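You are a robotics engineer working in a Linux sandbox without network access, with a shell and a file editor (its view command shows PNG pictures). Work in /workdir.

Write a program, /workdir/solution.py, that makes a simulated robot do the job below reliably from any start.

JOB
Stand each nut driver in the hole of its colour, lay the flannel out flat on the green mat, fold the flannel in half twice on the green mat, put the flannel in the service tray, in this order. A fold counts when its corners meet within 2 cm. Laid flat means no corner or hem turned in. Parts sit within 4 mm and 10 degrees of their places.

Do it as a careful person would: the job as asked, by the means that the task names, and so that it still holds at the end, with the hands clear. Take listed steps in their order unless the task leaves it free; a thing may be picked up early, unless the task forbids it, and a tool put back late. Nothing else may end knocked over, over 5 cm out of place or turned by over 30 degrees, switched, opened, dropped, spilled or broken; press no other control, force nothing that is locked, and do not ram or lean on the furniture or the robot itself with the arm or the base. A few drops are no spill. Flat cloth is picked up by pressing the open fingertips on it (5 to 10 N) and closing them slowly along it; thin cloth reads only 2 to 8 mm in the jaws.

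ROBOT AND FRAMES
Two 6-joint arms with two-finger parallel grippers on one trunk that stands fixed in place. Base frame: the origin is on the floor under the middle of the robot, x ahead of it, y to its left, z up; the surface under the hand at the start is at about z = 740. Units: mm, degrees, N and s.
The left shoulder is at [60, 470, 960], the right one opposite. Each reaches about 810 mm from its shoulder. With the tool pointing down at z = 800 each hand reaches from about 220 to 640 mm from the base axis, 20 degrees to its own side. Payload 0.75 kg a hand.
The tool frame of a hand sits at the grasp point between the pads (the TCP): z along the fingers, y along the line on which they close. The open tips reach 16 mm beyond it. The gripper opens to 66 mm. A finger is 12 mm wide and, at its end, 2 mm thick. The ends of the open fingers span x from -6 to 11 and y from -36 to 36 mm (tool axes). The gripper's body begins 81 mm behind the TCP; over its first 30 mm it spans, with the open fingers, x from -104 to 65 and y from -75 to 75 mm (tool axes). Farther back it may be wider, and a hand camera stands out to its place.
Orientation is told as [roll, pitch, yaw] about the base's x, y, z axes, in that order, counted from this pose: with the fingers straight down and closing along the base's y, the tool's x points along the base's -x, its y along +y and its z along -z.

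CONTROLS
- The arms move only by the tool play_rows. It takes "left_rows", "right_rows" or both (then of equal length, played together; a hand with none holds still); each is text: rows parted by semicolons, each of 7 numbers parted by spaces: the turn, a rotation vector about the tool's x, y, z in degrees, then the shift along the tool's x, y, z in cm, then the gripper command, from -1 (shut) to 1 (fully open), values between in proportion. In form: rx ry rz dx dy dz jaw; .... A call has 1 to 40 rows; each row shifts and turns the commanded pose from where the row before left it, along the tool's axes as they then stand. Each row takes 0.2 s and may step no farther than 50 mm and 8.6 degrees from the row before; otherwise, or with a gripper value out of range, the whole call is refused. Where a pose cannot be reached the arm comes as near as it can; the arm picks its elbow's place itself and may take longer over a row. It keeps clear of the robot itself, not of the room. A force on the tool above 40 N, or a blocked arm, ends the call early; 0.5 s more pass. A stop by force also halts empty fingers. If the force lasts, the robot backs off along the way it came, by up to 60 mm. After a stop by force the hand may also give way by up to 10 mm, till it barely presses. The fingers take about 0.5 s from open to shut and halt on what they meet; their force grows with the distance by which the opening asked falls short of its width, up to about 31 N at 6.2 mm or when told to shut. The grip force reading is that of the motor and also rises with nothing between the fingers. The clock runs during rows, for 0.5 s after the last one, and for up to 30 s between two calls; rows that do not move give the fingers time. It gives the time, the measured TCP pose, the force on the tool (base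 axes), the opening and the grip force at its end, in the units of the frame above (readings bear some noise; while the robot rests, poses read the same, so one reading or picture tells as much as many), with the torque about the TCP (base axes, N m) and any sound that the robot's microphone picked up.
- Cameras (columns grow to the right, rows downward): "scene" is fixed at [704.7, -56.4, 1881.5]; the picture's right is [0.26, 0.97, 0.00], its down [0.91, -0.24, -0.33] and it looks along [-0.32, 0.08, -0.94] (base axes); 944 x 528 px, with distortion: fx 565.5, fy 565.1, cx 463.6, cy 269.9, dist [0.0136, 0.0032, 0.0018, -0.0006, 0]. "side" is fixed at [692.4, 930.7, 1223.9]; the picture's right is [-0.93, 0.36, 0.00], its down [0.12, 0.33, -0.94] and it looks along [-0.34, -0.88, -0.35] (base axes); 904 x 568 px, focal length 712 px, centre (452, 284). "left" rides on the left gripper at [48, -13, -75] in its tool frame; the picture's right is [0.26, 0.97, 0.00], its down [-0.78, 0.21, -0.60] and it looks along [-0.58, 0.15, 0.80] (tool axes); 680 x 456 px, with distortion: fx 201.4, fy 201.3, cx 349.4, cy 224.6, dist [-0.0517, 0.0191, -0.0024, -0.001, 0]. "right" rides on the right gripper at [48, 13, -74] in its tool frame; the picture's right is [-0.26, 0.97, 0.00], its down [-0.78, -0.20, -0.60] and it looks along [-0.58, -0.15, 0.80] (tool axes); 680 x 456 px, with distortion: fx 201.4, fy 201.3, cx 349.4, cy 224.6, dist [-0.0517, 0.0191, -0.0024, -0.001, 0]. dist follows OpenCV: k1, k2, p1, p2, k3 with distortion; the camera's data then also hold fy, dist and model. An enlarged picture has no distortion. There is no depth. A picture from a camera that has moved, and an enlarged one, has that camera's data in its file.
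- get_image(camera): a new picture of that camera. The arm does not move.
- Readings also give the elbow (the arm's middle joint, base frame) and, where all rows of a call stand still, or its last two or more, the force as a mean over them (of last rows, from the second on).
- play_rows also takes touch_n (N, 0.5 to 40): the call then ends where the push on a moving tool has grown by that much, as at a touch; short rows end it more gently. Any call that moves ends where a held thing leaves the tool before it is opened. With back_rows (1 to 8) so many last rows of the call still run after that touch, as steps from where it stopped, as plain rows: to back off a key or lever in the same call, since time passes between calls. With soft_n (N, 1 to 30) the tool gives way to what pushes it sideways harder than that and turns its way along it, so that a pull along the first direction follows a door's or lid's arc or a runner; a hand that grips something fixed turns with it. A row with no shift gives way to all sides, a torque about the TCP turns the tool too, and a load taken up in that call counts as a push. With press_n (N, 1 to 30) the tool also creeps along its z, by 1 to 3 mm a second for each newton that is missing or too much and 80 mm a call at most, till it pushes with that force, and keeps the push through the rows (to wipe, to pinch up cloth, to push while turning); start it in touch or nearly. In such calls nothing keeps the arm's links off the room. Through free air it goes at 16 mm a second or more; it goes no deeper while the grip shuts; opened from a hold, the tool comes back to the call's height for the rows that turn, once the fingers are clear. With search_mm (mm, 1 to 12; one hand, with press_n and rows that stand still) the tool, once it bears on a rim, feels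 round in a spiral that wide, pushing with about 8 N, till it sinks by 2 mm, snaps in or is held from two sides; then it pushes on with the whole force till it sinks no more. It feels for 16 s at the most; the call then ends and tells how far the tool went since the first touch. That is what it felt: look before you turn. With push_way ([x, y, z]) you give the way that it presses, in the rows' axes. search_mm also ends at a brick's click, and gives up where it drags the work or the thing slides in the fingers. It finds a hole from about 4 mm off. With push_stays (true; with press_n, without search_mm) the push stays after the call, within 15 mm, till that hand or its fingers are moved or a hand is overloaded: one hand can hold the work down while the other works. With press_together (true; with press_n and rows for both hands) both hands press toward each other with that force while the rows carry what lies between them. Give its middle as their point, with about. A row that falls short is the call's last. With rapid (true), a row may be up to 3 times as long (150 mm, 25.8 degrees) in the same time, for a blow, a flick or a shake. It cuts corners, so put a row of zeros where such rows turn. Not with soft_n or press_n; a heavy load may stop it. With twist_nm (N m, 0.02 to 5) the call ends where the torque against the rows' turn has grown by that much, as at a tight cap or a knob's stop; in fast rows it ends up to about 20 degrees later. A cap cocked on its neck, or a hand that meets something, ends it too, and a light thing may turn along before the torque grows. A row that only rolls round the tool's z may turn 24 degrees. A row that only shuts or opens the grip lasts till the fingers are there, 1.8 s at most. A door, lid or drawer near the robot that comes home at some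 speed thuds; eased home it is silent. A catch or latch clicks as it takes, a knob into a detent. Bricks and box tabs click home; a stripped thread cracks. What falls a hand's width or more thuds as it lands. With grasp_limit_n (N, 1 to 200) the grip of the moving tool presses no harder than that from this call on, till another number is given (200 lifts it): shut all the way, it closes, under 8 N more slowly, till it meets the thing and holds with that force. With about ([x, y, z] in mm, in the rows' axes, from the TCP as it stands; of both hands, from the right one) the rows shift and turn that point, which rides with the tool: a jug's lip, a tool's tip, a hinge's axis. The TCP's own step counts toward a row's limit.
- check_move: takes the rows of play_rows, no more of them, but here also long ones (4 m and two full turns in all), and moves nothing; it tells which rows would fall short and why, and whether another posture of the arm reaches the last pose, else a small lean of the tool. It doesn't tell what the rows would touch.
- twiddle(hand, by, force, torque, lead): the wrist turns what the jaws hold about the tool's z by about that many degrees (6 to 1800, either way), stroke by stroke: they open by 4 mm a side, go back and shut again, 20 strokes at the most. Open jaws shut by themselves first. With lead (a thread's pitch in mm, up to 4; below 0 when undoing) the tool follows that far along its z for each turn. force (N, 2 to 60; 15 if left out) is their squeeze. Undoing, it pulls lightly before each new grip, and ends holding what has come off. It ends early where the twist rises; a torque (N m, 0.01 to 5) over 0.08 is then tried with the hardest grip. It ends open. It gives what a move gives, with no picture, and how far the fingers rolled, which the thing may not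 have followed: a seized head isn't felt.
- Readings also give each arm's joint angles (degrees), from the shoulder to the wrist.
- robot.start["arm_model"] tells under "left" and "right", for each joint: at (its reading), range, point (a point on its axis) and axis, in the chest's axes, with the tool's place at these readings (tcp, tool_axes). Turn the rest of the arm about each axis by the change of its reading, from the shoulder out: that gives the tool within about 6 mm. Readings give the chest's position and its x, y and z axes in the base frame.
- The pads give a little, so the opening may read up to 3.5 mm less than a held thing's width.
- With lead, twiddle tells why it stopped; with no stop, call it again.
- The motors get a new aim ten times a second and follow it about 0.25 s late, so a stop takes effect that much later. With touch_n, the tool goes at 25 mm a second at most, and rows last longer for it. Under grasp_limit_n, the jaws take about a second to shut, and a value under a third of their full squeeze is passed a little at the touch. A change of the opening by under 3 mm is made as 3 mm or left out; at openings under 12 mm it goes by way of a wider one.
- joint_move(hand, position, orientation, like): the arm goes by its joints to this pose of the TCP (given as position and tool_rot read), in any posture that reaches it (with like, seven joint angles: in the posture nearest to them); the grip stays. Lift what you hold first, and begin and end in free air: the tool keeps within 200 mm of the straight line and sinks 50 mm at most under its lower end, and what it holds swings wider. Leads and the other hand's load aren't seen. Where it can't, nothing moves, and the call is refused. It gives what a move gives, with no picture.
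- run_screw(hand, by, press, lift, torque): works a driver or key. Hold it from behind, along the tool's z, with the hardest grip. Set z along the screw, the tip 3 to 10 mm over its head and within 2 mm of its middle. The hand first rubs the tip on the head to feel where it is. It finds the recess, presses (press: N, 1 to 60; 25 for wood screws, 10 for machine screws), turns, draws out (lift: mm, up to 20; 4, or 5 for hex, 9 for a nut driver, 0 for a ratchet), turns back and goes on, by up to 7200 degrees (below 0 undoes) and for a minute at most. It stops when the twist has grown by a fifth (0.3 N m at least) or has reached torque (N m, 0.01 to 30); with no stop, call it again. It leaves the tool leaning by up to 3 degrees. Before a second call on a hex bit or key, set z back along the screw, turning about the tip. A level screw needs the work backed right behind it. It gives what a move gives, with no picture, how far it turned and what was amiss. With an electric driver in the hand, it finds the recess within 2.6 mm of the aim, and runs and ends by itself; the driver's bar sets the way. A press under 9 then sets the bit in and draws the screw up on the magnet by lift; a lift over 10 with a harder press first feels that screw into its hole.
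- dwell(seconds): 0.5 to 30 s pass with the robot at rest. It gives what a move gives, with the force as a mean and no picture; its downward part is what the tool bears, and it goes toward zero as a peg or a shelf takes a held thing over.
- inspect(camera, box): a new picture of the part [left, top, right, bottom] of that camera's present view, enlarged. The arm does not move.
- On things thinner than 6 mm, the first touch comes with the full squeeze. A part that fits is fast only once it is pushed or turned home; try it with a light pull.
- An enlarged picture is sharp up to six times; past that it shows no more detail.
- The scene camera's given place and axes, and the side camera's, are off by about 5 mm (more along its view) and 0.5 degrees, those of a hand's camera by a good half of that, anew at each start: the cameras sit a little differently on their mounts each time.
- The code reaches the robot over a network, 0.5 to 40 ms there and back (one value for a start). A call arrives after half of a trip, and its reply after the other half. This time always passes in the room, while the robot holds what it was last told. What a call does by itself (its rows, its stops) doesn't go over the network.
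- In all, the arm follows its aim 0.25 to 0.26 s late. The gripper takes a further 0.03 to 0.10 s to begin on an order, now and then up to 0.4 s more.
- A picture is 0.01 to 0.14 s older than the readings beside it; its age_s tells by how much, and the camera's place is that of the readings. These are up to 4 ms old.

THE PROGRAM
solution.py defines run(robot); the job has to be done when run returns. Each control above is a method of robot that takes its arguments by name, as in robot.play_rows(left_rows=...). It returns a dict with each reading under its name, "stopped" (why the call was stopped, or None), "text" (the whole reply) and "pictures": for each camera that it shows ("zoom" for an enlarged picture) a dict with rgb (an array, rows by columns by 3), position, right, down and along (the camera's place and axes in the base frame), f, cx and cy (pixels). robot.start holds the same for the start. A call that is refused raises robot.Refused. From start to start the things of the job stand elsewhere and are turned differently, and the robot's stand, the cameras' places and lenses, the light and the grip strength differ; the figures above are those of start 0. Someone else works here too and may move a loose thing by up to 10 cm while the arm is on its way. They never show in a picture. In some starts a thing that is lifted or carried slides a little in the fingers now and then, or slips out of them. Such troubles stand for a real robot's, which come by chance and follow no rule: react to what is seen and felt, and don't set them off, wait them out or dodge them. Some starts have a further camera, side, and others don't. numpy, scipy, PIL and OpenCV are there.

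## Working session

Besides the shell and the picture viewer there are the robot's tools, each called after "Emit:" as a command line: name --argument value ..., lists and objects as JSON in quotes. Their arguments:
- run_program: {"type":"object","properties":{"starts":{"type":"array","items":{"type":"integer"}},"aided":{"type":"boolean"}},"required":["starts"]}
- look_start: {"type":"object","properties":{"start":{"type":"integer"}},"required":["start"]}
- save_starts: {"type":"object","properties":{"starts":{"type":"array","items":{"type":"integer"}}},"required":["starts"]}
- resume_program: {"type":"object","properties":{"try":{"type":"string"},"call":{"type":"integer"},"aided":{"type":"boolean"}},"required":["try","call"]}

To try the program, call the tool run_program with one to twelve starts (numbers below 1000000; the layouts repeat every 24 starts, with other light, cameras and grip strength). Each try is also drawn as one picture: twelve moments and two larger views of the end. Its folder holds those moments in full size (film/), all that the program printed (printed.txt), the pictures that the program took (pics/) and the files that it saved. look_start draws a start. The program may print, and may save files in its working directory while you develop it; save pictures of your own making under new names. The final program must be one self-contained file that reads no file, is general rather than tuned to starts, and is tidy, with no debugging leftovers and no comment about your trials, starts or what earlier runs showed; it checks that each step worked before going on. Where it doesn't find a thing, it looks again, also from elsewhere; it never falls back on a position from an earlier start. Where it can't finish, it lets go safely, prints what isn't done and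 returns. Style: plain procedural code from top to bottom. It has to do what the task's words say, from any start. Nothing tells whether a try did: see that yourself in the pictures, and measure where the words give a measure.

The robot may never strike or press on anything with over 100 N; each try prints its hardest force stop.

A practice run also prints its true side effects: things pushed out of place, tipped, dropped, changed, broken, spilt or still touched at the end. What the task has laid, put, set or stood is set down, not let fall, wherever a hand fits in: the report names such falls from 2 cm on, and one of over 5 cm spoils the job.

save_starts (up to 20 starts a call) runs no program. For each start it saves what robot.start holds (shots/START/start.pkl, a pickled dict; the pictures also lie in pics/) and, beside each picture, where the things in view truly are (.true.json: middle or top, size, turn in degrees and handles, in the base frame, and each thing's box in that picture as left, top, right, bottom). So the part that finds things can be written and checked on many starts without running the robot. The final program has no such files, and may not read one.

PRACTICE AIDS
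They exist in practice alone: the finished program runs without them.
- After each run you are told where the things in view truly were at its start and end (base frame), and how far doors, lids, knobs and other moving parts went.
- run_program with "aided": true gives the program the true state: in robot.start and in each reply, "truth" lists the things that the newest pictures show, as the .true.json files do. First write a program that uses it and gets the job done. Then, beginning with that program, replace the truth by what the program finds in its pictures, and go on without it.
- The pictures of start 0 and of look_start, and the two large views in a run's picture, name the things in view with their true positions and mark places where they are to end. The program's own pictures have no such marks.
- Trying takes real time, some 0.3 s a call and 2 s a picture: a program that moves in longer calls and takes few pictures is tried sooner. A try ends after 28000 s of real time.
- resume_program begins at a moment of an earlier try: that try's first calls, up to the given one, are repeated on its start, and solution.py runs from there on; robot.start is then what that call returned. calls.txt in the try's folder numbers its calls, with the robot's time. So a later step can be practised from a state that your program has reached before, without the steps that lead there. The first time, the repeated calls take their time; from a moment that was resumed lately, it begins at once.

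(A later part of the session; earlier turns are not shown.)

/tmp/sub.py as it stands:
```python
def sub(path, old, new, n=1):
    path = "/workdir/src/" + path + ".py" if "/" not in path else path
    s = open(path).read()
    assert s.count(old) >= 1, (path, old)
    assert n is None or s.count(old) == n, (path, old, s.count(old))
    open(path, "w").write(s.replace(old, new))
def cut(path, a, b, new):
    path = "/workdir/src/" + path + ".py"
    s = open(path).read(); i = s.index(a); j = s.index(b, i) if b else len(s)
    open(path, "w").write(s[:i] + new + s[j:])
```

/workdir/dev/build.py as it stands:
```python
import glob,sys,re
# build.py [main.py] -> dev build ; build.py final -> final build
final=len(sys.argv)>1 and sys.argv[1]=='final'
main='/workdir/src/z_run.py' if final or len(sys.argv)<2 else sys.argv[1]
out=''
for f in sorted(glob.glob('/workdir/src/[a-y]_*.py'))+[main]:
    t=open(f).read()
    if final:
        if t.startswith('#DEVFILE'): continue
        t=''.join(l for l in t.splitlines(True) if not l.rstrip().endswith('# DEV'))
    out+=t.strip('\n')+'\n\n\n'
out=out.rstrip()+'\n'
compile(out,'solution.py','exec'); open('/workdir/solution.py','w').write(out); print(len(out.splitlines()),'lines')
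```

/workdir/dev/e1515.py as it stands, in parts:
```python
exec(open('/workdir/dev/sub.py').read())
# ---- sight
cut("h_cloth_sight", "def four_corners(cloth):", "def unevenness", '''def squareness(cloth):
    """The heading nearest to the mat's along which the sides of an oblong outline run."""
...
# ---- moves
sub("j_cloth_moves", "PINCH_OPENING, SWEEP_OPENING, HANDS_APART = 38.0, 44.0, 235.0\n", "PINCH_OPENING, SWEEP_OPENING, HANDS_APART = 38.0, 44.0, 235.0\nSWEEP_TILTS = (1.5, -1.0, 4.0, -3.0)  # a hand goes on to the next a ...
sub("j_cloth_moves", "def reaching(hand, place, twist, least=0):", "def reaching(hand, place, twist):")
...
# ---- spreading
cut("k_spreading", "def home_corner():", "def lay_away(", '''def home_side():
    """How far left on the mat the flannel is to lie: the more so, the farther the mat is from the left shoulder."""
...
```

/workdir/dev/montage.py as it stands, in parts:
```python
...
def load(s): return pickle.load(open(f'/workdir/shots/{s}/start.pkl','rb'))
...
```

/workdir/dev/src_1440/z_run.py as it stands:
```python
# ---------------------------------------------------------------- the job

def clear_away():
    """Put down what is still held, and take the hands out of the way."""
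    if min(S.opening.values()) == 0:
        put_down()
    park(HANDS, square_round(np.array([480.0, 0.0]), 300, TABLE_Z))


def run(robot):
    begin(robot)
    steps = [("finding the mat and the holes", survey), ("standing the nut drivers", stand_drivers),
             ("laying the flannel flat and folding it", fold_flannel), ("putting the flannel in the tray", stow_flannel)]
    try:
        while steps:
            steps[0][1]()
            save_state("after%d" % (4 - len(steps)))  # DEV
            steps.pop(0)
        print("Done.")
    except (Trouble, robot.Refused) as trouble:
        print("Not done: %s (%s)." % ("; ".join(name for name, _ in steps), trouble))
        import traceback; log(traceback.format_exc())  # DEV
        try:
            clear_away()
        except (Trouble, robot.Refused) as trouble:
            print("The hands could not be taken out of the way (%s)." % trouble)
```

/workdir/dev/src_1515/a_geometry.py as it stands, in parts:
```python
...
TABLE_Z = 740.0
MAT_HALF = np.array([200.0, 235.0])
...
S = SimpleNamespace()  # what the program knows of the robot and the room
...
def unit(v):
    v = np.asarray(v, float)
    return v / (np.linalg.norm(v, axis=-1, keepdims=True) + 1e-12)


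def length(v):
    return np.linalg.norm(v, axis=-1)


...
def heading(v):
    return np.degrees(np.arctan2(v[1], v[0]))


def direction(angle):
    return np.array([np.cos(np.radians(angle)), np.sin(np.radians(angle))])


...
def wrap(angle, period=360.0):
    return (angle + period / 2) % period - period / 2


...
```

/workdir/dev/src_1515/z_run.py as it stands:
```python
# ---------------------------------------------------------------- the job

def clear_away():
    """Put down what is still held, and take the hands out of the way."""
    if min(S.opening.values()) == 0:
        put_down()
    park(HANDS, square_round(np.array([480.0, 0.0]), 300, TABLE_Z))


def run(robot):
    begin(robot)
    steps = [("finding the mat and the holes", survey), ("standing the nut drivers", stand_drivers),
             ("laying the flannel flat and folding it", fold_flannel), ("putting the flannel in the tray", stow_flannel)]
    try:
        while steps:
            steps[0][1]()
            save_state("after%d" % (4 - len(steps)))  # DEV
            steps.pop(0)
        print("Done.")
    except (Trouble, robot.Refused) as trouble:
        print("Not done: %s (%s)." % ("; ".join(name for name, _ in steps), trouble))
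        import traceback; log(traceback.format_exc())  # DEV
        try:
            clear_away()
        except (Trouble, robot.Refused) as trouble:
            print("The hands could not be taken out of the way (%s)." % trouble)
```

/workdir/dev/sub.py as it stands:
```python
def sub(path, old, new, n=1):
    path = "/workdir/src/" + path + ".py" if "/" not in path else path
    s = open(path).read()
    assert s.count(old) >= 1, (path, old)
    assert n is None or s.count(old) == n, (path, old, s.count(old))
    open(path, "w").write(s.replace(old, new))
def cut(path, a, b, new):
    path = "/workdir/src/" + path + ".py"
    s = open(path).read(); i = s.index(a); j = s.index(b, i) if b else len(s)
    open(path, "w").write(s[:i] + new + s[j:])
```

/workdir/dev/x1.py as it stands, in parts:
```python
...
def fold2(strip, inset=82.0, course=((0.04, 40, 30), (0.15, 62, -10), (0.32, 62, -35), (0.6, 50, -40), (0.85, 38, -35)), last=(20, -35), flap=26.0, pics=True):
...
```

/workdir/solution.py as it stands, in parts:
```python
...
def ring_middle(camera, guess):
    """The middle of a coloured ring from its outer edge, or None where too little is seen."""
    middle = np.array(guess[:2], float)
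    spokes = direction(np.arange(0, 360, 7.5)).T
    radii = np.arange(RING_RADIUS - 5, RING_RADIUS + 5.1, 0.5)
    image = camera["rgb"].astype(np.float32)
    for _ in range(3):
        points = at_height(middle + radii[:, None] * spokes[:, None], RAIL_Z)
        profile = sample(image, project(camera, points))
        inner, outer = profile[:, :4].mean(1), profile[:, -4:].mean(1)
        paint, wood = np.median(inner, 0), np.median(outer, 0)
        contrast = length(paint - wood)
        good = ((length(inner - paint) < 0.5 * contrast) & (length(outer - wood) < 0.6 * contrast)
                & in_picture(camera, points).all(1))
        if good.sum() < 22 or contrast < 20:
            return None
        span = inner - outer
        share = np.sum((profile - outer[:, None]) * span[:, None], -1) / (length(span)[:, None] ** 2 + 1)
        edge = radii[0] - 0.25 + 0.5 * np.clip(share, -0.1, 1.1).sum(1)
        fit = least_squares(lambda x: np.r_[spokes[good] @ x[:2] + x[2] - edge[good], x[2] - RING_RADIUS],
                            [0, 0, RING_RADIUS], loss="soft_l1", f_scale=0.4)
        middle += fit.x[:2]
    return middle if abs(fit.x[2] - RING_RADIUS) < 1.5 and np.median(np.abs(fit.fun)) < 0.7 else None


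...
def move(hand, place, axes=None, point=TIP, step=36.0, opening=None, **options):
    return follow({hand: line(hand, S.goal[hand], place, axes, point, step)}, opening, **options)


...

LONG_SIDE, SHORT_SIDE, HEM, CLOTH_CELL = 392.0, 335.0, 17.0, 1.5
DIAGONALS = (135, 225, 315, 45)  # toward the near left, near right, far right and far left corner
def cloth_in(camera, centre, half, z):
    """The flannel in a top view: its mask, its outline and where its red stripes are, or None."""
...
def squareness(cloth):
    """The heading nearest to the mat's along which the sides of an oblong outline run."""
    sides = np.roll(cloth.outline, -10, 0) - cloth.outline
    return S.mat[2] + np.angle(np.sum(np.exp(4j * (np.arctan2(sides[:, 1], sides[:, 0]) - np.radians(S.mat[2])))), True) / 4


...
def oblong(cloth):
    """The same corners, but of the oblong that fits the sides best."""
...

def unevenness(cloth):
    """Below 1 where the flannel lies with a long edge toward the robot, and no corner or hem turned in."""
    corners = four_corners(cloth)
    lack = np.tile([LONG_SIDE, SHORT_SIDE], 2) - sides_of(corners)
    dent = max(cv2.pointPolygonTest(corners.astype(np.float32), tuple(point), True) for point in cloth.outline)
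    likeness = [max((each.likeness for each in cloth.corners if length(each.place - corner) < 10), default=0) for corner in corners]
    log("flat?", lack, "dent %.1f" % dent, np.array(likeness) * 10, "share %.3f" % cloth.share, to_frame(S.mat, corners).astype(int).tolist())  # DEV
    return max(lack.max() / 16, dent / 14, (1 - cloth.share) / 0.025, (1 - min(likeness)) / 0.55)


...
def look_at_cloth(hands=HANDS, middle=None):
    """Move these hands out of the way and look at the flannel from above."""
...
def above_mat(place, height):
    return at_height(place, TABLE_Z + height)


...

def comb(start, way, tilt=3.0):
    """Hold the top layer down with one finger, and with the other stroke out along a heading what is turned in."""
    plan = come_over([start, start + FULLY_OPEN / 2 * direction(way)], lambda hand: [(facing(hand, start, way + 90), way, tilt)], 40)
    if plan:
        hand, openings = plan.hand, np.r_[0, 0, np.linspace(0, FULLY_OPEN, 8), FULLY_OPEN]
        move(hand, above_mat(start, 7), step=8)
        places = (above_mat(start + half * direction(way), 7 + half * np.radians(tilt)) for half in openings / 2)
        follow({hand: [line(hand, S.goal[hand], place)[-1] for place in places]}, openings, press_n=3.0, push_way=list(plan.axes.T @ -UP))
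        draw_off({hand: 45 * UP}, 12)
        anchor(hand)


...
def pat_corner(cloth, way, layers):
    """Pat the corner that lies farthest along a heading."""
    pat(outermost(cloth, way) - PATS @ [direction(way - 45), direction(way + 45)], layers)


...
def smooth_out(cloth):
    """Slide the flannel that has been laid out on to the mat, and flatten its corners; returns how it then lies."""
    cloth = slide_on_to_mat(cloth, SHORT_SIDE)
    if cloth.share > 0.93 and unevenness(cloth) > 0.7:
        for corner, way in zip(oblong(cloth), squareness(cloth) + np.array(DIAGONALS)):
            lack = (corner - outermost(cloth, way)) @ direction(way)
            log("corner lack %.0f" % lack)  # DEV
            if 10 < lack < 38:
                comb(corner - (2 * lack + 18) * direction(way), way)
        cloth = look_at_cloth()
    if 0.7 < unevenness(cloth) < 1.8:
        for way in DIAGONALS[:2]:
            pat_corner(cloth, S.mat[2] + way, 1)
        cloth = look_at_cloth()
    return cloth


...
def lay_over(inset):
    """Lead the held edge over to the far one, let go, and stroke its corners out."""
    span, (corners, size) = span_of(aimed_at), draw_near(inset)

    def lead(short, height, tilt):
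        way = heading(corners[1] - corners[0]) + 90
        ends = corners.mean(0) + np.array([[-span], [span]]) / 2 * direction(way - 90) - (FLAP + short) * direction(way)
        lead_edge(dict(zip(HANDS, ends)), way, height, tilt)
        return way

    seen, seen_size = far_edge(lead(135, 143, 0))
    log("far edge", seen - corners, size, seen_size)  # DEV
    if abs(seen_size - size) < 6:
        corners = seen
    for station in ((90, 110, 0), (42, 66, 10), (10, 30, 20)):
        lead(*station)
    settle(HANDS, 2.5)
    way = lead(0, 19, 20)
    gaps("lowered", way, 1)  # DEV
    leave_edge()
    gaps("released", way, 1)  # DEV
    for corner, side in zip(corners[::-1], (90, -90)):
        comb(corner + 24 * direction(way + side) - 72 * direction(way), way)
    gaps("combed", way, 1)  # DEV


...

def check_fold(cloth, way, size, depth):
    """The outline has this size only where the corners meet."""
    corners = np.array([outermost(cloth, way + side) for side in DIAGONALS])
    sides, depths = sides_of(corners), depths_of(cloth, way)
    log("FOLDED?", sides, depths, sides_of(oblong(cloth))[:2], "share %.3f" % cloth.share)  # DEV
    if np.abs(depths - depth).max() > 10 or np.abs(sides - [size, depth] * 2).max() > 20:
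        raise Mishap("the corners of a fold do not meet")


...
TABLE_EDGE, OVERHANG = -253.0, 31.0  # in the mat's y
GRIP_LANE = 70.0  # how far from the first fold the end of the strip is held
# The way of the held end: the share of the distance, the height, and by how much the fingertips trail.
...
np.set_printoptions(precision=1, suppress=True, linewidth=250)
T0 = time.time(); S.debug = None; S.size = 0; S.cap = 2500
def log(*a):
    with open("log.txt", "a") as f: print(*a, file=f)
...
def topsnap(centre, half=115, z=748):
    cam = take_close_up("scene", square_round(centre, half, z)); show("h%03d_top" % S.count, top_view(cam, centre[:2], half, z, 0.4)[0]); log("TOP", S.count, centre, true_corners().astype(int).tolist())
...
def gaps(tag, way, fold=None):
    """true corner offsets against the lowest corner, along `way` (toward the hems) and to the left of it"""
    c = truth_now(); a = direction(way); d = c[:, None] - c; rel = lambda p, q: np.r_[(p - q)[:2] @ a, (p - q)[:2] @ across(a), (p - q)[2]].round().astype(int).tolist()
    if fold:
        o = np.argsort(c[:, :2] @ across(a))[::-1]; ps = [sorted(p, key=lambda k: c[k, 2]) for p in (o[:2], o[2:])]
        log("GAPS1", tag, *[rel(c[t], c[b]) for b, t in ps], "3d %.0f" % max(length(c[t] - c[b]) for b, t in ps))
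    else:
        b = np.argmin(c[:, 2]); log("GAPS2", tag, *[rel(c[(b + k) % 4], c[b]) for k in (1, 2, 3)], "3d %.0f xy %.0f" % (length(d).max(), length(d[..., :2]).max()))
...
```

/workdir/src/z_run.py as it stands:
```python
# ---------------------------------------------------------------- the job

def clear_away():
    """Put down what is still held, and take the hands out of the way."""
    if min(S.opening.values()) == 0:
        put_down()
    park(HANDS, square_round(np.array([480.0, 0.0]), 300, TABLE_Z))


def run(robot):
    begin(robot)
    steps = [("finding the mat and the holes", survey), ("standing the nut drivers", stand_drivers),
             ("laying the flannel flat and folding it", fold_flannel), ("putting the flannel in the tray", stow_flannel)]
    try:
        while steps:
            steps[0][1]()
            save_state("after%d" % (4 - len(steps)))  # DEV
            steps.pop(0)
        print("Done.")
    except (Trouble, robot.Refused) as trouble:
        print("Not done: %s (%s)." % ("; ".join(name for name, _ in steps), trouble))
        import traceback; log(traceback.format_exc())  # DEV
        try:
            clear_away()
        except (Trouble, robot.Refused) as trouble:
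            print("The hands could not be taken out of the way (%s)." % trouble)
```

View /workdir/dev/v.jpg

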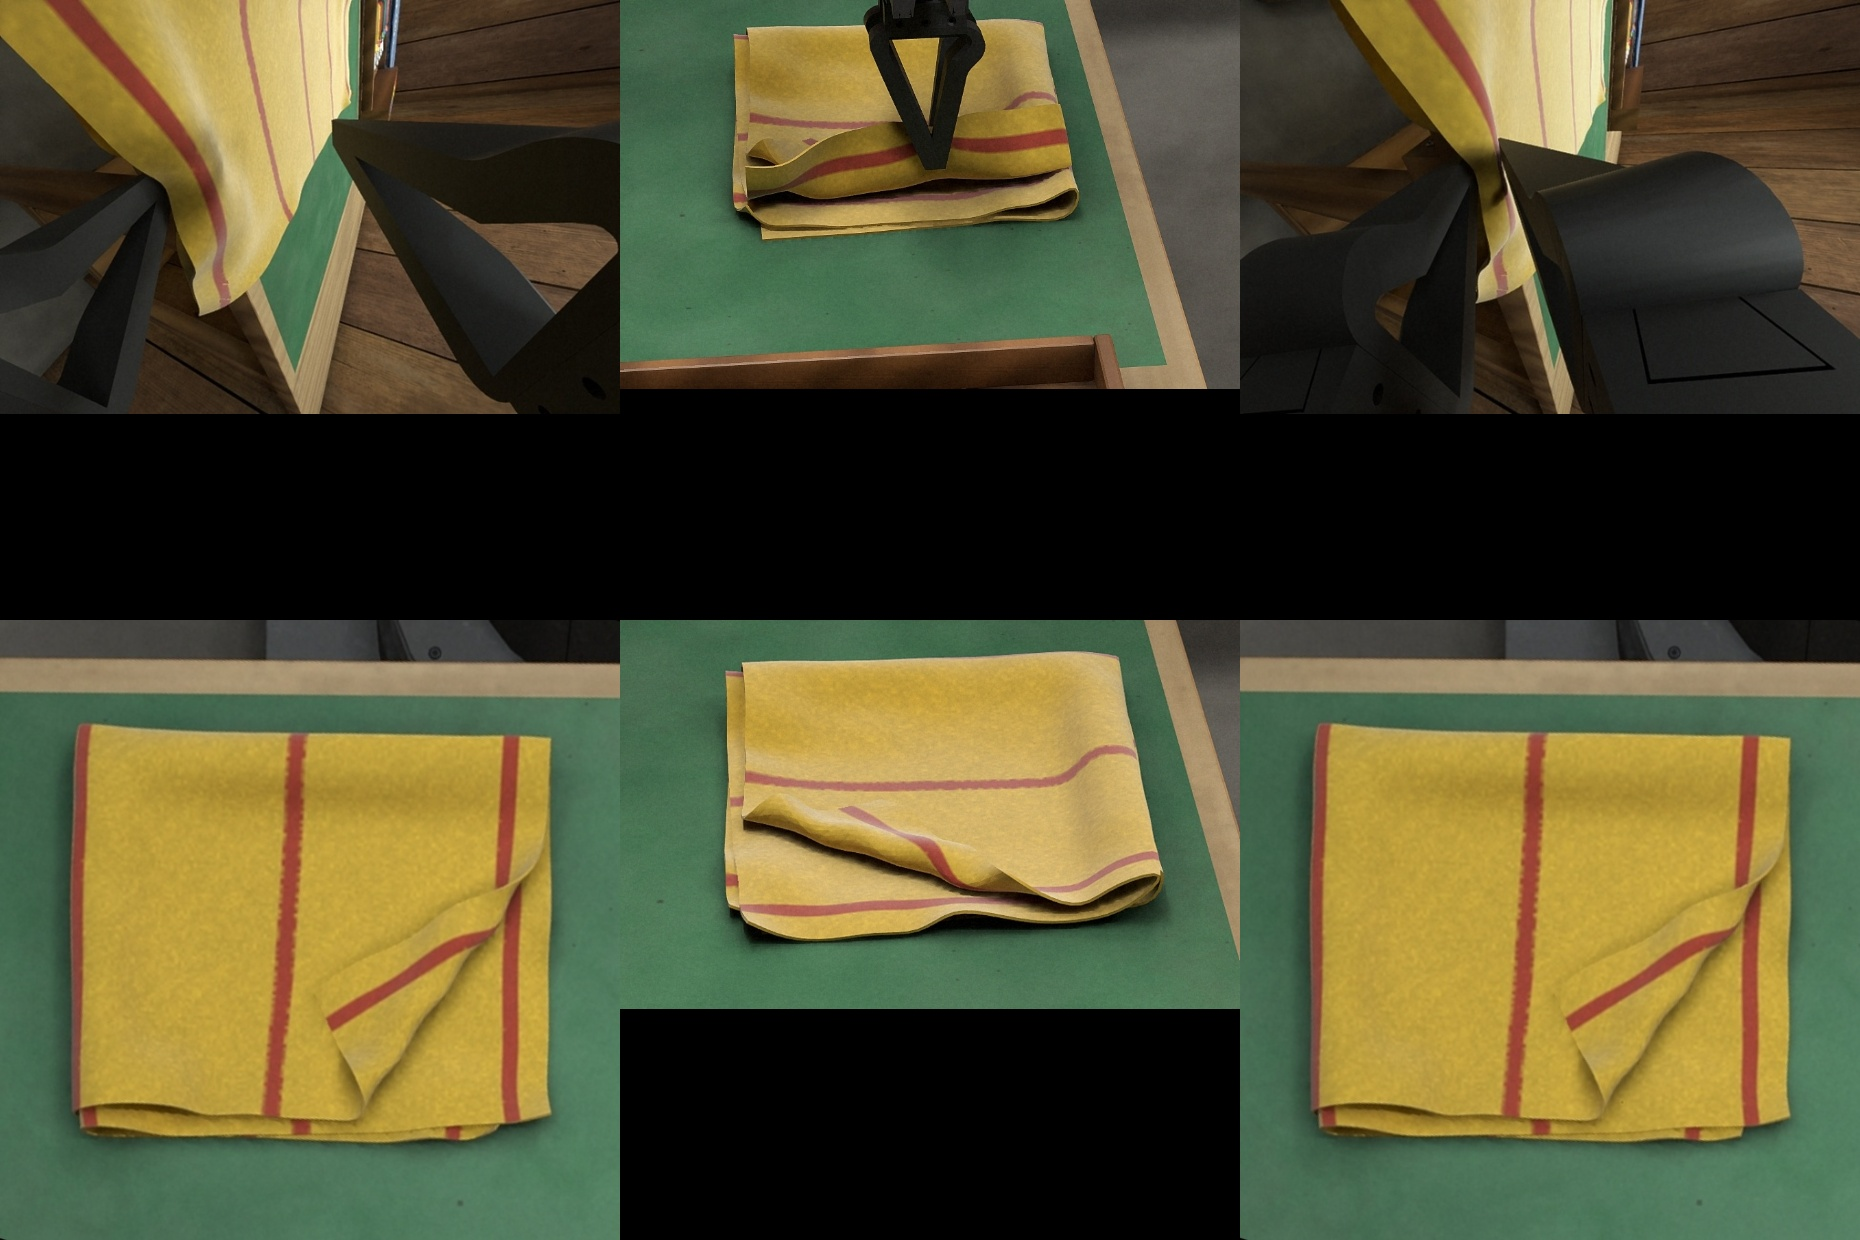

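```bash
cd /workdir && cat dev/x1.py | cut -c1-220; for r in 096 097 098 099 100; do echo "== $r"; grep -av "^\[\|pic c\|^TRUTH\|^cloth share\|^TOP" runs/${r}_start5/log.txt | cut -c1-150 | head -20; done
```

```text
def comb(corners, way, backs=(58.0,), inset=24.0, tilt=3.0):
    """Hold the top layer down with one finger, and stroke its corners out with the other."""
    spots = corners + inset * np.array([[1], [-1]]) * direction(way - 90)
    openings = np.r_[0, 0, np.linspace(0, FULLY_OPEN, 8), FULLY_OPEN]
    for back in backs:
        starts = spots - back * direction(way)
        plans = [low_pose(hand, [start, start + FULLY_OPEN / 2 * direction(way)], way + turn, way, tilt)
                 for hand, start, turn in zip(HANDS, starts, (-90, 90))]
        plans = [plan for plan in plans if plan]
        log("comb", [(plan.hand, plan.lean) for plan in plans])
        def to(height, step, opening):
            count = max(len(line(p.hand, S.goal[p.hand], above_mat(p.spot, height), p.axes, step=step)) for p in plans)
            follow({p.hand: line(p.hand, S.goal[p.hand], above_mat(p.spot, height), p.axes, count=count) for p in plans}, opening)
        to(40, 20, 0.0)
        settle([plan.hand for plan in plans], 2.0)
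        to(7, 8, 0.0)
        paths = {}
        for plan in plans:
            paths[plan.hand] = [line(plan.hand, S.goal[plan.hand], above_mat(plan.spot + opening / 2 * direction(way), 7 + opening / 2 * np.radians(tilt)))[-1] for opening in openings]
        follow(paths, openings, press_n=3.0, push_way=list(unit(sum(plan.axes.T @ -UP for plan in plans))))
        gaps("combing", way, FIRST_FOLD); tipsnap(half=60)
        draw_off({hand: 38 * UP for hand in paths}, 12)
        for hand in paths:
            anchor(hand)
        gaps("combed", way, FIRST_FOLD)


def fold1(cloth, fold=FIRST_FOLD):
    take_near_edge(cloth, fold)
    span, corners = span_of(aimed_at), draw_near(fold)
    def lead(short, height, tilt):
        way = heading(corners[1] - corners[0]) + 90
        ends = corners.mean(0) + (fold.aside + np.array([[-span], [span]]) / 2) * direction(way - 90)
        lead_edge(ends - (FLAP + short) * direction(way), way, height, tilt)
        return way
    for short, height in ((fold.depth - 30, fold.depth - 22), (90, 110)):
        corners = far_edge(lead(short, height, 0), fold.size)
    lead(42, 66, 10); lead(10, 30, 20); settle(HANDS, 2.5)
    way = lead(0, 19, 20)
    gaps("lowered", way, fold)
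    leave_edge()
    gaps("released", way, fold)
    comb(corners, way)
    cloth = look_at_cloth(); corner_snaps(cloth, way, fold)
    pat_down(cloth, (way + 45, way - 45))
    cloth = look_at_cloth(); gaps("patted", way, fold); corner_snaps(cloth, way, fold); is_folded(cloth, way, fold)
    return cloth


def strip_end(strip):
    corners = four_corners(strip)
    way = heading(corners[1] + corners[2] - corners[0] - corners[3])
    near = corners[0] + LONG_SIDE * direction(way)
    return np.array([near, near + 167 * direction(way + 90)]), way


def to_edge(strip):
    for _ in range(4):
        corners, way = strip_end(strip)
        goal = from_frame(S.mat, [max(-105, 325 - S.mat[0]), TABLE_EDGE - OVERHANG])
        shift = goal - corners.mean(0)
        log("strip end", to_frame(S.mat, corners), way); gaps("slid", S.mat[2], FIRST_FOLD)
        if abs(shift @ direction(S.mat[2] + 90)) < 7:
            break
        slide(strip, corners.mean(0) - np.arange(max(85, shift @ direction(way) + 85), 300, 10)[:, None] * direction(way), shift, wrap(S.mat[2] - 90 - way))
        strip = look_at_cloth()
    return strip


def lead_end(place, way, height, tilt, step=14):
    """Lead the right hand to a place, its fingertips tipped along a heading as far as its reach allows."""
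    options = (low_pose("right", [place], way - 90, way, more, TABLE_Z + height + 6) for more in range(int(tilt), 70, 5))
    pose = next((pose for pose in options if pose and pose.lean == 0), None)
    log("lead end", to_frame(S.mat, place), height, tilt, pose and np.degrees(np.arcsin(pose.axes[:2, 2] @ direction(way))))
    carry({"right": line("right", S.goal["right"], above_mat(place, height), pose and pose.axes, step=step)})


def true4(tag, way):
    c = truth_now(); o = np.argsort(c[:, :2] @ direction(way) - 3 * (c[:, 2] > TABLE_Z + 12) * 100); tip = now_at("right")[0]
    log("T4", tag, "tip", np.r_[to_frame(S.mat, tip), tip[2] - TABLE_Z].round().astype(int).tolist(), [np.r_[to_frame(S.mat, p), p[2] - TABLE_Z].round().astype(int).tolist() for p in c])


def watch():
    """left hand looks along x at the strip"""
    pass


def fold2(strip, inset=82.0, course=((0.04, 40, 30), (0.15, 62, -10), (0.32, 62, -35), (0.6, 50, -40), (0.85, 38, -35)), last=(20, -35), flap=26.0, pics=True):
    corners, way = strip_end(strip)
    grip = corners[0] + inset * unit(corners[1] - corners[0])
    end = grip - (LONG_SIDE - flap) * direction(way)
    log('END', to_frame(S.mat, corners).tolist(), way)
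    bite = TABLE_EDGE - 5 - to_frame(S.mat, grip)[1]
    end = grip - (LONG_SIDE - bite - flap) * direction(way); log("END bite", bite)
    grip = grip + (BITE - bite) * direction(way)
    if not take_fold("right", grip, way, -42, 0, 62):
        raise Mishap("missed")
    way += 180
    true4("held", way)
    start = aimed_at("right")[0][:2]
    for share, height, tilt in course:
        lead_end(start + share * (end - start), way, height, tilt)
        true4("share %.2f" % share, way)
        if pics: zsnap(square_round(now_at("right")[0], 130, TABLE_Z + 30)); topsnap(now_at("right")[0][:2], 150)
    lead_end(end, way, *last)
    settle(["right"], 2.0)
    true4("lowered", way); tipsnap(["right"], 70)
    place, axes = aimed_at("right")
    toe = lambda opening: TIP + [0, -np.sign(axes[2, 1]) * opening / 2, 0]
    openings, path = [10, 20, 30, 40, 50, 60], [S.goal["right"]]
    for opening in openings:
        path.append(solve_near("right", place + at_height(0.6 * opening * direction(way), 0), axes, path[-1], toe(opening)))
    follow({"right": path[1:]}, openings)
    draw_off({"right": 50 * UP}, 12)
    packet = look_at_cloth()
    true4("released", way); gaps("released", way); topsnap(packet.middle, 130); zsnap(square_round(packet.middle, 110, TABLE_Z))
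    return packet


def pat(hand, spots):
    path = [reaching(hand, above_mat(spots[0], -4), 0)]
    for spot in spots:
        for height in (30, 30, 18, 8, 0, -5, -5, 10, 24, 30):
            path += line(hand, path[-1], above_mat(spot, height), count=1)
    travel(hand, path[1], 0.0, TABLE_Z + 100)
    settle([hand], 2.0)
    follow({hand: path[1:] + line(hand, path[-1], above_mat(spots[-1], 70), count=2)})
    set_opening([hand], 30.0)


def back_on(strip, shift):
    corners, way = strip_end(strip)
    slide(strip, [corners.mean(0) - 300 * direction(way)], -shift * direction(way))
    strip = look_at_cloth()
    corners, way = strip_end(strip)
    pat("right", corners[0] + 10 * direction(way + 90) - np.array([[36], [55], [75], [100], [130], [165], [196]]) * direction(way))
    strip = look_at_cloth(); zsnap(square_round(corners.mean(0), 130, TABLE_Z))
    return strip
== 096
END [[-181.20131119837401, -286.3983230038887], [-14.293366874132674, -280.85412590638833]] -88.56698635233946
TIPS [ 72 -22  -8] [66.0]
TIPS [ 62 -27 -42] [66.0]
HELD fold 2.2 31.3
GAPS2 held [370, -10, 17] [396, 15, 17] [3, 21, 11] 3d 396 xy 396
TIPS [ 63 -18 -11] [2.2]
T4 held tip [-106, -260, 6] [[-49, 116, 1], [-42, -277, -5], [-21, -279, -16], [-23, 91, 1]]
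lead end [-107.5 -245.4] 40 30 29.999999999999996
T4 share 0.04 tip [-106, -246, 40] [[-49, 116, 1], [-49, -270, 33], [-30, -283, 27], [-23, 91, 1]]
lead end [-108.8 -207.9] 62 -10 -10.0
T4 share 0.15 tip [-109, -207, 62] [[-49, 116, 1], [-53, -229, 79], [-36, -243, 82], [-23, 91, 1]]
lead end [-110.7 -149.9] 62 -35 -35.0
T4 share 0.32 tip [-112, -149, 60] [[-49, 116, 1], [-51, -122, 68], [-67, -89, 28], [-23, 91, 1]]
lead end [-113.9  -54.5] 50 -40 -40.00000000000001
T4 share 0.60 tip [-116, -55, 48] [[-49, 116, 1], [-56, -26, 51], [-57, 1, 17], [-23, 92, 1]]
lead end [-116.7   30.8] 38 -35 -35.0
T4 share 0.85 tip [-118, 31, 34] [[-49, 116, 1], [-56, 57, 43], [-45, 81, 16], [-23, 91, 3]]
lead end [-118.4   81.9] 20 -35 -25.000000000000004
T4 lowered tip [-118, 82, 18] [[-47, 129, 1], [-58, 108, 31], [-41, 130, 12], [-20, 109, 1]]
TIPS [60 25 12] [2.2]
== 097
END [[-181.20131119837401, -286.3983230038887], [-14.293366874132674, -280.85412590638833]] -88.56698635233946
TIPS [ 77 -21  -7] [66.0]
TIPS [ 72 -25 -45] [66.0]
HELD fold 2.1 30.9
GAPS2 held [370, -10, 20] [396, 15, 20] [5, 22, 8] 3d 396 xy 396
TIPS [ 67 -15 -16] [2.1]
T4 held tip [-110, -261, 5] [[-49, 116, 1], [-43, -275, -11], [-21, -279, -19], [-23, 91, 1]]
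lead end [-112.3 -252.3] 24 25 25.000000000000004
T4 share 0.02 tip [-110, -253, 24] [[-49, 116, 1], [-47, -275, 17], [-26, -288, 14], [-23, 91, 2]]
lead end [-112.9 -235.4] 38 -20 -20.0
T4 share 0.07 tip [-113, -235, 38] [[-49, 116, 1], [-47, -247, 55], [-28, -259, 62], [-23, 91, 2]]
lead end [-114.  -201.8] 46 -55 -54.99999999999999
T4 share 0.17 tip [-113, -200, 44] [[-49, 116, 1], [-47, -169, 44], [-45, -138, 15], [-23, 91, 2]]
lead end [-116.5 -124.3] 46 -52 -52.00000000000001
T4 share 0.40 tip [-116, -124, 45] [[-49, 116, 1], [-53, -93, 35], [-43, -68, 17], [-23, 91, 1]]
lead end [-119.9  -23.3] 46 -40 -40.00000000000001
T4 share 0.70 tip [-121, -25, 44] [[-49, 116, 1], [-58, 7, 43], [-38, 31, 37], [-23, 91, 1]]
lead end [-122.9   67.6] 46 -30 -29.999999999999996
T4 share 0.97 tip [-125, 67, 43] [[-49, 116, 1], [-60, 92, 48], [-38, 114, 47], [-23, 91, 2]]
lead end [-123.3   77.7] 22 -25 -25.000000000000004
== 098
END [[-181.20131119837401, -286.3983230038887], [-14.293366874132674, -280.85412590638833]] -88.56698635233946
TIPS [102 -22  -9] [66.0]
TIPS [ 97 -25 -48] [66.0]
HELD fold 2.5 31.0
GAPS2 held [362, -10, 30] [387, 16, 29] [3, 28, 4] 3d 388 xy 387
TIPS [ 86 -10 -29] [2.5]
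T4 held tip [-136, -259, 5] [[-50, 116, 1], [-49, -268, -24], [-21, -270, -28], [-23, 92, 2]]
lead end [-137.3 -252.3] 24 25 25.000000000000004
T4 share 0.02 tip [-135, -252, 24] [[-50, 116, 1], [-50, -278, -10], [-26, -288, -1], [-23, 91, 2]]
lead end [-137.9 -235.5] 38 -20 -20.0
T4 share 0.07 tip [-138, -235, 36] [[-50, 116, 1], [-58, -278, 6], [-31, -278, 47], [-24, 91, 2]]
lead end [-139.  -201.9] 46 -55 -54.99999999999999
T4 share 0.17 tip [-139, -200, 44] [[-50, 116, 1], [-70, -260, 34], [-47, -232, 87], [-24, 91, 2]]
lead end [-141.5 -124.6] 46 -52 -52.00000000000001
T4 share 0.40 tip [-142, -125, 44] [[-50, 116, 1], [-88, -185, 24], [-45, -59, 12], [-24, 91, 2]]
lead end [-144.9  -23.9] 46 -40 -40.00000000000001
T4 share 0.70 tip [-144, -24, 43] [[-50, 116, 1], [-99, -83, 11], [-42, 39, 20], [-24, 91, 1]]
lead end [-147.9   66.8] 46 -30 -29.999999999999996
T4 share 0.97 tip [-149, 65, 43] [[-51, 116, 1], [-106, 6, 7], [-41, 122, 29], [-24, 93, 1]]
lead end [-148.2   76.9] 22 -25 -25.000000000000004
== 099
slide [-0.2  8. ] 0.0 ('right', array([ 430.4, -165.8]), 0)
STATE edge t 350.1
END [[-203.77336481483758, -282.4784797994751], [-36.80210544963067, -285.5766318288012]] -91.53248751834076
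END bite 25.925520867064563
TIPS [ 71 -24  -3] [66.0]
TIPS [ 67 -28 -37] [66.0]
HELD fold 2.4 32.0
GAPS2 held [376, -8, 16] [401, 19, 15] [4, 18, 11] 3d 401 xy 401
TIPS [ 67 -19  -9] [2.4]
T4 held tip [-125, -259, 7] [[-50, 121, 1], [-57, -278, -3], [-39, -280, -14], [-24, 96, 2]]
lead end [-125.2 -254.6] 14 30 29.999999999999996
T4 share 0.01 tip [-123, -256, 15] [[-50, 121, 1], [-58, -277, 10], [-39, -285, 6], [-24, 96, 2]]
lead end [-125.  -241.2] 26 -15 -15.000000000000002
T4 share 0.05 tip [-125, -242, 26] [[-49, 120, 1], [-60, -259, 41], [-44, -271, 42], [-23, 95, 1]]
lead end [-124.5 -214.3] 34 -50 -50.0
T4 share 0.13 tip [-125, -215, 34] [[-49, 120, 1], [-57, -192, 39], [-47, -166, 20], [-23, 95, 1]]
lead end [-123.1 -140.4] 42 -50 -50.0
T4 share 0.35 tip [-124, -143, 42] [[-49, 120, 1], [-64, -112, 30], [-49, -94, 15], [-23, 95, 2]]
lead end [-120.9  -22.7] 46 -40 -40.00000000000001
T4 share 0.70 tip [-122, -26, 45] [[-49, 120, 1], [-58, 1, 46], [-46, 21, 23], [-23, 95, 2]]
== 100
END [[-202.94188674214186, -282.44538926845973], [-35.96468240404808, -285.2045977481647]] -91.41618197824226
END bite 25.469766069308207
TIPS [ 86 -24  -3] [66.0]
TIPS [ 83 -27 -39] [66.0]
HELD fold 2.4 32.1
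GAPS2 held [374, -8, 18] [399, 19, 17] [2, 18, 11] 3d 399 xy 399
TIPS [ 83 -18 -12] [2.4]
T4 held tip [-140, -258, 7] [[-50, 121, 1], [-56, -277, -5], [-38, -278, -16], [-24, 96, 2]]
lead end [-140.5 -254.6] 14 30 29.999999999999996
T4 share 0.01 tip [-137, -255, 15] [[-50, 121, 1], [-58, -278, 6], [-38, -285, 2], [-24, 96, 2]]
lead end [-140.2 -240.8] 26 -15 -14.999999999999998
T4 share 0.05 tip [-140, -241, 26] [[-49, 120, 1], [-61, -264, 36], [-45, -276, 36], [-23, 95, 1]]
lead end [-139.8 -213.2] 34 -50 -50.0
T4 share 0.13 tip [-140, -214, 34] [[-49, 120, 1], [-61, -186, 22], [-55, -155, 11], [-23, 95, 1]]
lead end [-138.5 -137.2] 42 -35 -35.0
T4 share 0.35 tip [-139, -140, 41] [[-49, 120, 1], [-68, -110, 23], [-52, -92, 11], [-23, 95, 2]]
lead end [-136.5  -16.5] 46 -5 -4.999999999999999
T4 share 0.70 tip [-137, -21, 44] [[-49, 120, 1], [-59, 3, 45], [-39, 21, 47], [-23, 95, 2]]
lead end [-135.    76.7] 46 10 9.999999999999998
T4 share 0.97 tip [-135, 72, 43] [[-49, 121, 1], [-55, 88, 56], [-32, 98, 64], [-24, 98, 1]]
```

```bash
cd /workdir && cat > /tmp/e2.py <<'EOF'
exec(open('/workdir/dev/sub.py').read())
sub("l_folding", "GRIP_LANE = 70.0", "GRIP_LANE = 86.0")
sub("h_cloth_sight", "LONG_SIDE, SHORT_SIDE, HEM, CLOTH_CELL = 392.0, 335.0, 17.0, 1.5", "LONG_SIDE, SHORT_SIDE, HEM, STRIPE_PITCH, CLOTH_CELL = 392.0, 335.0, 17.0, 90.0, 1.5")
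sub("h_cloth_sight", '''def unevenness(cloth):''', '''def stray_stripes(cloth, way):
    """Where stripes lie that belong to a corner turned back, with the striped hem farthest along a heading."""
    places = cloth.origin + CLOTH_CELL * np.argwhere(cloth.stripes * cloth.depth > 4)
    from_hem = np.max(oblong(cloth) @ direction(way)) - places @ direction(way)
    stray = places[np.abs(wrap(from_hem - HEM, STRIPE_PITCH)) > 21]
    log("STRAY", len(stray))  # DEV
    return stray if len(stray) > 20 else stray[:0]


def unevenness(cloth):''')
sub("l_folding", '''def check_fold(cloth, way, size, depth):
    """The outline has this size only where the corners meet."""''', '''def check_fold(cloth, way, size, depth):
    """The outline has this size, and the stripes their places, only where the corners meet."""''')
sub("l_folding", '''    if np.abs(depths - depth).max() > 10 or np.abs(sides - [size, depth] * 2).max() > 20:''',
'''    stray = stray_stripes(cloth, way + 90 * (size > depth))
    if len(stray) or np.abs(depths - depth).max() > 10 or np.abs(sides - [size, depth] * 2).max() > 20:''')
sub("l_folding", '''    packet = look_at_cloth()
    gaps("released", way); topsnap(packet.middle, 130)  # DEV
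    pat_corner(packet, way - 45, 4)
''', '''    for _ in range(3):
        packet = look_at_cloth()
        gaps("released", way); topsnap(packet.middle, 130)  # DEV
        corner, stray = oblong(packet)[3], stray_stripes(packet, squareness(packet) + 90)
        if not len(stray):
            break
        tip = stray[np.argmax(length(stray - corner))]
        comb(tip + 22 * unit(tip - corner), heading(corner - tip), 4)
    comb(corner - 76 * direction(way - 40), way - 40, 4)
    gaps("combed", way)  # DEV
    pat_corner(packet, way - 45, 4)
''')
sub("j_cloth_moves", '''def comb(start, way, tilt=3.0):''', '''def comb(start, way, layers, tilt=3.0):''')
sub("j_cloth_moves", '''        move(hand, above_mat(start, 7), step=8)
        places = (above_mat(start + half * direction(way), 7 + half * np.radians(tilt)) for half in openings / 2)''',
'''        height = 3 + 2 * layers
        move(hand, above_mat(start, height), step=8)
        places = (above_mat(start + half * direction(way), height + half * np.radians(tilt)) for half in openings / 2)''')
sub("k_spreading", "direction(way), way)\n", "direction(way), way, 1)\n")
sub("l_folding", "- 72 * direction(way), way)", "- 72 * direction(way), way, 2)")
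sub("y_dev", "S.cap = 2500", "S.cap = 2700", None)
EOF
python3 /tmp/e2.py; grep -n "def wrap" -A4 src/a_geometry.py; grep -n "comb(" src/*; cat dev/t61.py | head -80; python3 dev/build.py; cat > /tmp/t.py <<'EOF'
import sys, pickle, glob, cv2, numpy as np
sys.path.insert(0,'/workdir'); import os; os.chdir('/tmp')
import solution as s
from solution import *
st = pickle.load(open('/workdir/runs/102_start5/fold2.pkl','rb')); vars(S).update(st)
for n in (21,29,31,33):
    d = pickle.load(open(glob.glob('/workdir/runs/102_start5/c%03d_*.pkl'%n)[0],'rb')); cam = d['camera']; cam['rgb'] = cv2.imdecode(cam['rgb'],1)[...,::-1]
    c = cloth_in(cam, S.mat[:2], MAT_HALF+130, TABLE_Z+3)
    st = stray_stripes(c, squareness(c)+90); corner = oblong(c)[3]
    print(n, len(st), corner, len(st) and st[np.argmax(length(st-corner))]-corner)
EOF
python3 /tmp/t.py
```

```text
72:def wrap(angle, period=360.0):
73-    return (angle + period / 2) % period - period / 2
74-
75-
76-def turned(vector):
src/j_cloth_moves.py:283:def comb(start, way, layers, tilt=3.0):
src/k_spreading.py:244:                comb(corner - (2 * lack + 18) * direction(way), way, 1)
src/l_folding.py:78:        comb(corner + 24 * direction(way + side) - 72 * direction(way), way, 2)
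src/l_folding.py:212:        comb(tip + 22 * unit(tip - corner), heading(corner - tip), 4)
src/l_folding.py:213:    comb(corner - 76 * direction(way - 40), way - 40, 4)
exec(open('/workdir/dev/mock.py').read())
real_slide = slide
def slide(cloth, spots, shift, turn=0.0):
    before = MOCK.rows; real_slide(cloth, spots, shift, turn)
    if MOCK.rows == before: print("   !! no slide", sys._getframe(1).f_code.co_name, shift)
    else: MOCK.cloth = MOCK.cloth + shift @ about_z(S.mat[2])[:2, :2]
real_lead = lead_edge
def lead_edge(ends, way, height, tilt, *a):
    real_lead(ends, way, height, tilt, *a)
    for h, e in ends.items():
        miss = length(aimed_at(h)[0] - above_mat(e, height))
        if miss > 2: print("   !! lead short", h, sys._getframe(1).f_code.co_name, height, "%.0f" % miss)
    if sys._getframe(1).f_code.co_name == "draw_near" and height > 100:
        w = sys._getframe(1).f_locals; MOCK.cloth = rect(w["wanted"] + 3 - 166, w["side"] + w["inset"], 166, 392); print("   wanted %.0f side %.0f inset %.0f" % (w["wanted"], w["side"], w["inset"]))
    if sys._getframe(1).f_code.co_name == "fold_again" and height == 22:
        MOCK.cloth = rect(*MOCK.cloth[0], 166, 194)
real_come = come_over
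def come_over(spots, *a):
    p = real_come(spots, *a); print("   over", len(spots), p and (p.hand[0], p.lean), end=""); return p
for lay in map(int, sys.argv[1:]):
    print("layout", lay); mock_state(LAYOUTS[lay]); MOCK.verbose = len(sys.argv) == 2; S.misses = dict(left=0, right=0)
    MOCK.cloth = rect(near_limit() + 5, home_side(), 335, 392)
    try:
        inset = take_near_edge(look_at_cloth())
        packet = fold_again(fold_once(inset))
        take_at_edge(packet, 83, -32); draw_on_to_wall()
        e = to_frame(S.tray, aimed_at("right")[0]); print("   wall", e, aimed_at("right")[0][2] - 740)
        f = from_frame(S.tray, [e[0], WALL + 42]); m = to_frame(S.mat, f); MOCK.cloth = rect(m[0] - 83, m[1], 166, 190); MOCK.stripes = [17, 107]
        draw_into_tray(look_at_cloth(middle=from_frame(S.mat, [0, 200])), f, S.mat[2] + 90)
    except Trouble as e: print("TROUBLE", e)
    print("   rows s", MOCK.rows / 5)
2632 lines
21 0 [527.2  47. ] 0
29 132 [527.8 -60. ] [-57.3 -84.4]
31 128 [528.5 -60.1] [-56.5 -84.3]
33 129 [528.3 -60.1] [-56.3 -84.4]
```

```bash
cd /workdir && cat > solution.py <<'EOF'
import time
def run(robot):
    t = time.time()
    for _ in range(8):
        robot.get_image(camera="scene")
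    print(t % 10000, time.time() % 10000)
EOF
```

```text
(no output)
```

Emit:
run_program --starts '[0]' --aided true

```text
start 0: the program ran to its end; ended at 0 s after 8 calls; force stops 0; side effects: none; picture: runs/103_start0/film.png
truly, at the start (base frame, mm): service tray middle [413.0, 282.0, 769.0], turned -90.0 degrees; red nut driver middle [393.0, 213.0, 756.0], turned -90.0 degrees; orange nut driver middle [393.0, 397.0, 756.0], turned -90.0 degrees; yellow nut driver middle [393.0, 167.0, 756.0], turned -90.0 degrees; green nut driver middle [393.0, 305.0, 756.0], turned -90.0 degrees; blue nut driver middle [394.0, 351.0, 756.0], turned -90.0 degrees; black nut driver middle [393.0, 259.0, 756.0], turned -90.0 degrees; flannel middle [411.0, -124.0, 763.0], its own corners [[483.0, -144.0, 743.0], [396.0, -236.0, 744.0], [305.0, -163.0, 741.0], [476.0, -35.0, 741.0]], 19% lying open; green mat top [440.0, -128.0, 740.0], turned -90.0 degrees; service tray top [392.0, 282.0, 746.0], turned -90.0 degrees
truly, at the end (base frame, mm): service tray middle [413.0, 282.0, 769.0], turned -90.0 degrees; red nut driver middle [393.0, 213.0, 756.0], turned -90.0 degrees; orange nut driver middle [393.0, 397.0, 756.0], turned -90.0 degrees; yellow nut driver middle [393.0, 167.0, 756.0], turned -90.0 degrees; green nut driver middle [393.0, 305.0, 756.0], turned -90.0 degrees; blue nut driver middle [394.0, 351.0, 756.0], turned -90.0 degrees; black nut driver middle [393.0, 259.0, 756.0], turned -90.0 degrees; flannel middle [411.0, -124.0, 763.0], its own corners [[483.0, -144.0, 743.0], [396.0, -236.0, 744.0], [305.0, -163.0, 741.0], [476.0, -35.0, 741.0]], 19% lying open; green mat top [440.0, -128.0, 740.0], turned -90.0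 degrees; service tray top [392.0, 282.0, 746.0], turned -90.0 degrees
3277.0322098731995 3283.0577552318573
```

Emit:
run_program --starts '[1]' --aided true

```text
start 1: the program ran to its end; ended at 0 s after 8 calls; force stops 0; side effects: none; picture: runs/104_start1/film.png
truly, at the start (base frame, mm): service tray middle [463.0, 232.0, 769.0], turned -90.0 degrees; red nut driver middle [444.0, 163.0, 756.0], turned -90.0 degrees; orange nut driver middle [443.0, 347.0, 756.0], turned -90.0 degrees; yellow nut driver middle [443.0, 117.0, 756.0], turned -90.0 degrees; green nut driver middle [443.0, 255.0, 756.0], turned -90.0 degrees; blue nut driver middle [444.0, 301.0, 756.0], turned -90.0 degrees; black nut driver middle [443.0, 209.0, 756.0], turned -90.0 degrees; flannel middle [410.0, -200.0, 761.0], its own corners [[486.0, -192.0, 750.0], [431.0, -313.0, 745.0], [331.0, -288.0, 741.0], [440.0, -108.0, 741.0]], 19% lying open; green mat top [490.0, -178.0, 740.0], turned -90.0 degrees; service tray top [442.0, 232.0, 746.0], turned -90.0 degrees
truly, at the end (base frame, mm): service tray middle [463.0, 232.0, 769.0], turned -90.0 degrees; red nut driver middle [444.0, 163.0, 756.0], turned -90.0 degrees; orange nut driver middle [443.0, 347.0, 756.0], turned -90.0 degrees; yellow nut driver middle [443.0, 117.0, 756.0], turned -90.0 degrees; green nut driver middle [443.0, 255.0, 756.0], turned -90.0 degrees; blue nut driver middle [444.0, 301.0, 756.0], turned -90.0 degrees; black nut driver middle [443.0, 209.0, 756.0], turned -90.0 degrees; flannel middle [410.0, -200.0, 761.0], its own corners [[486.0, -192.0, 750.0], [431.0, -313.0, 745.0], [331.0, -288.0, 741.0], [440.0, -108.0, 741.0]], 19% lying open; green mat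 top [490.0, -178.0, 740.0], turned -90.0 degrees; service tray top [442.0, 232.0, 746.0], turned -90.0 degrees
3316.776567697525 3322.880678653717
```

```bash
cd /workdir && cat runs/10[34]*/printed.txt; python3 dev/t61.py 0 10 2>&1 | tail -12; python3 dev/build.py
```

```text
3277.0322098731995 3283.0577552318573
3316.776567697525 3322.880678653717
   !! right travel park jump 7 q3 23 room 158 [ -1.2 -32.1 128.8   1.9  81.5   0.4]
   !! left travel take_jutting_end jump 6 q3 120 room -6 [-18.6  34.7 120.2 -94.3  54.8  67.4]
   !! left move take_jutting_end jump 2 q3 115 room -6 [-26.9  36.5 115.2 -99.6  50.8  63.2]
   !! left take_jutting_end draw_into_tray jump 2 q3 116 room -8 [-23.9  35.9 117.6 -98.1  52.3  65.1]
   rows s 256.0
layout 10
   wanted -66 side 209 inset 12
   over 2 ('r', 0)   over 2 ('r', 0)   over 4 ('r', 8)   !! right pat pat_corner jump 5 q3 84 room -6 [35.8 37.4 83.6  1.7 47.5  0.8]
   over 4 ('r', 0)   over 8 ('r', 0)   over 2 ('r', 0)   over 4 ('r', 0)   wall [-160. -145.] 103.99985227221532
   !! left travel take_jutting_end jump 6 q3 71 room -3 [-43.7  55.4  70.8 -85.8  38.9  27.3]
   !! left move take_jutting_end jump 3 q3 54 room -2 [-47.7  63.1  54.3 -76.2  37.   11.7]
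   rows s 246.4
2632 lines
```

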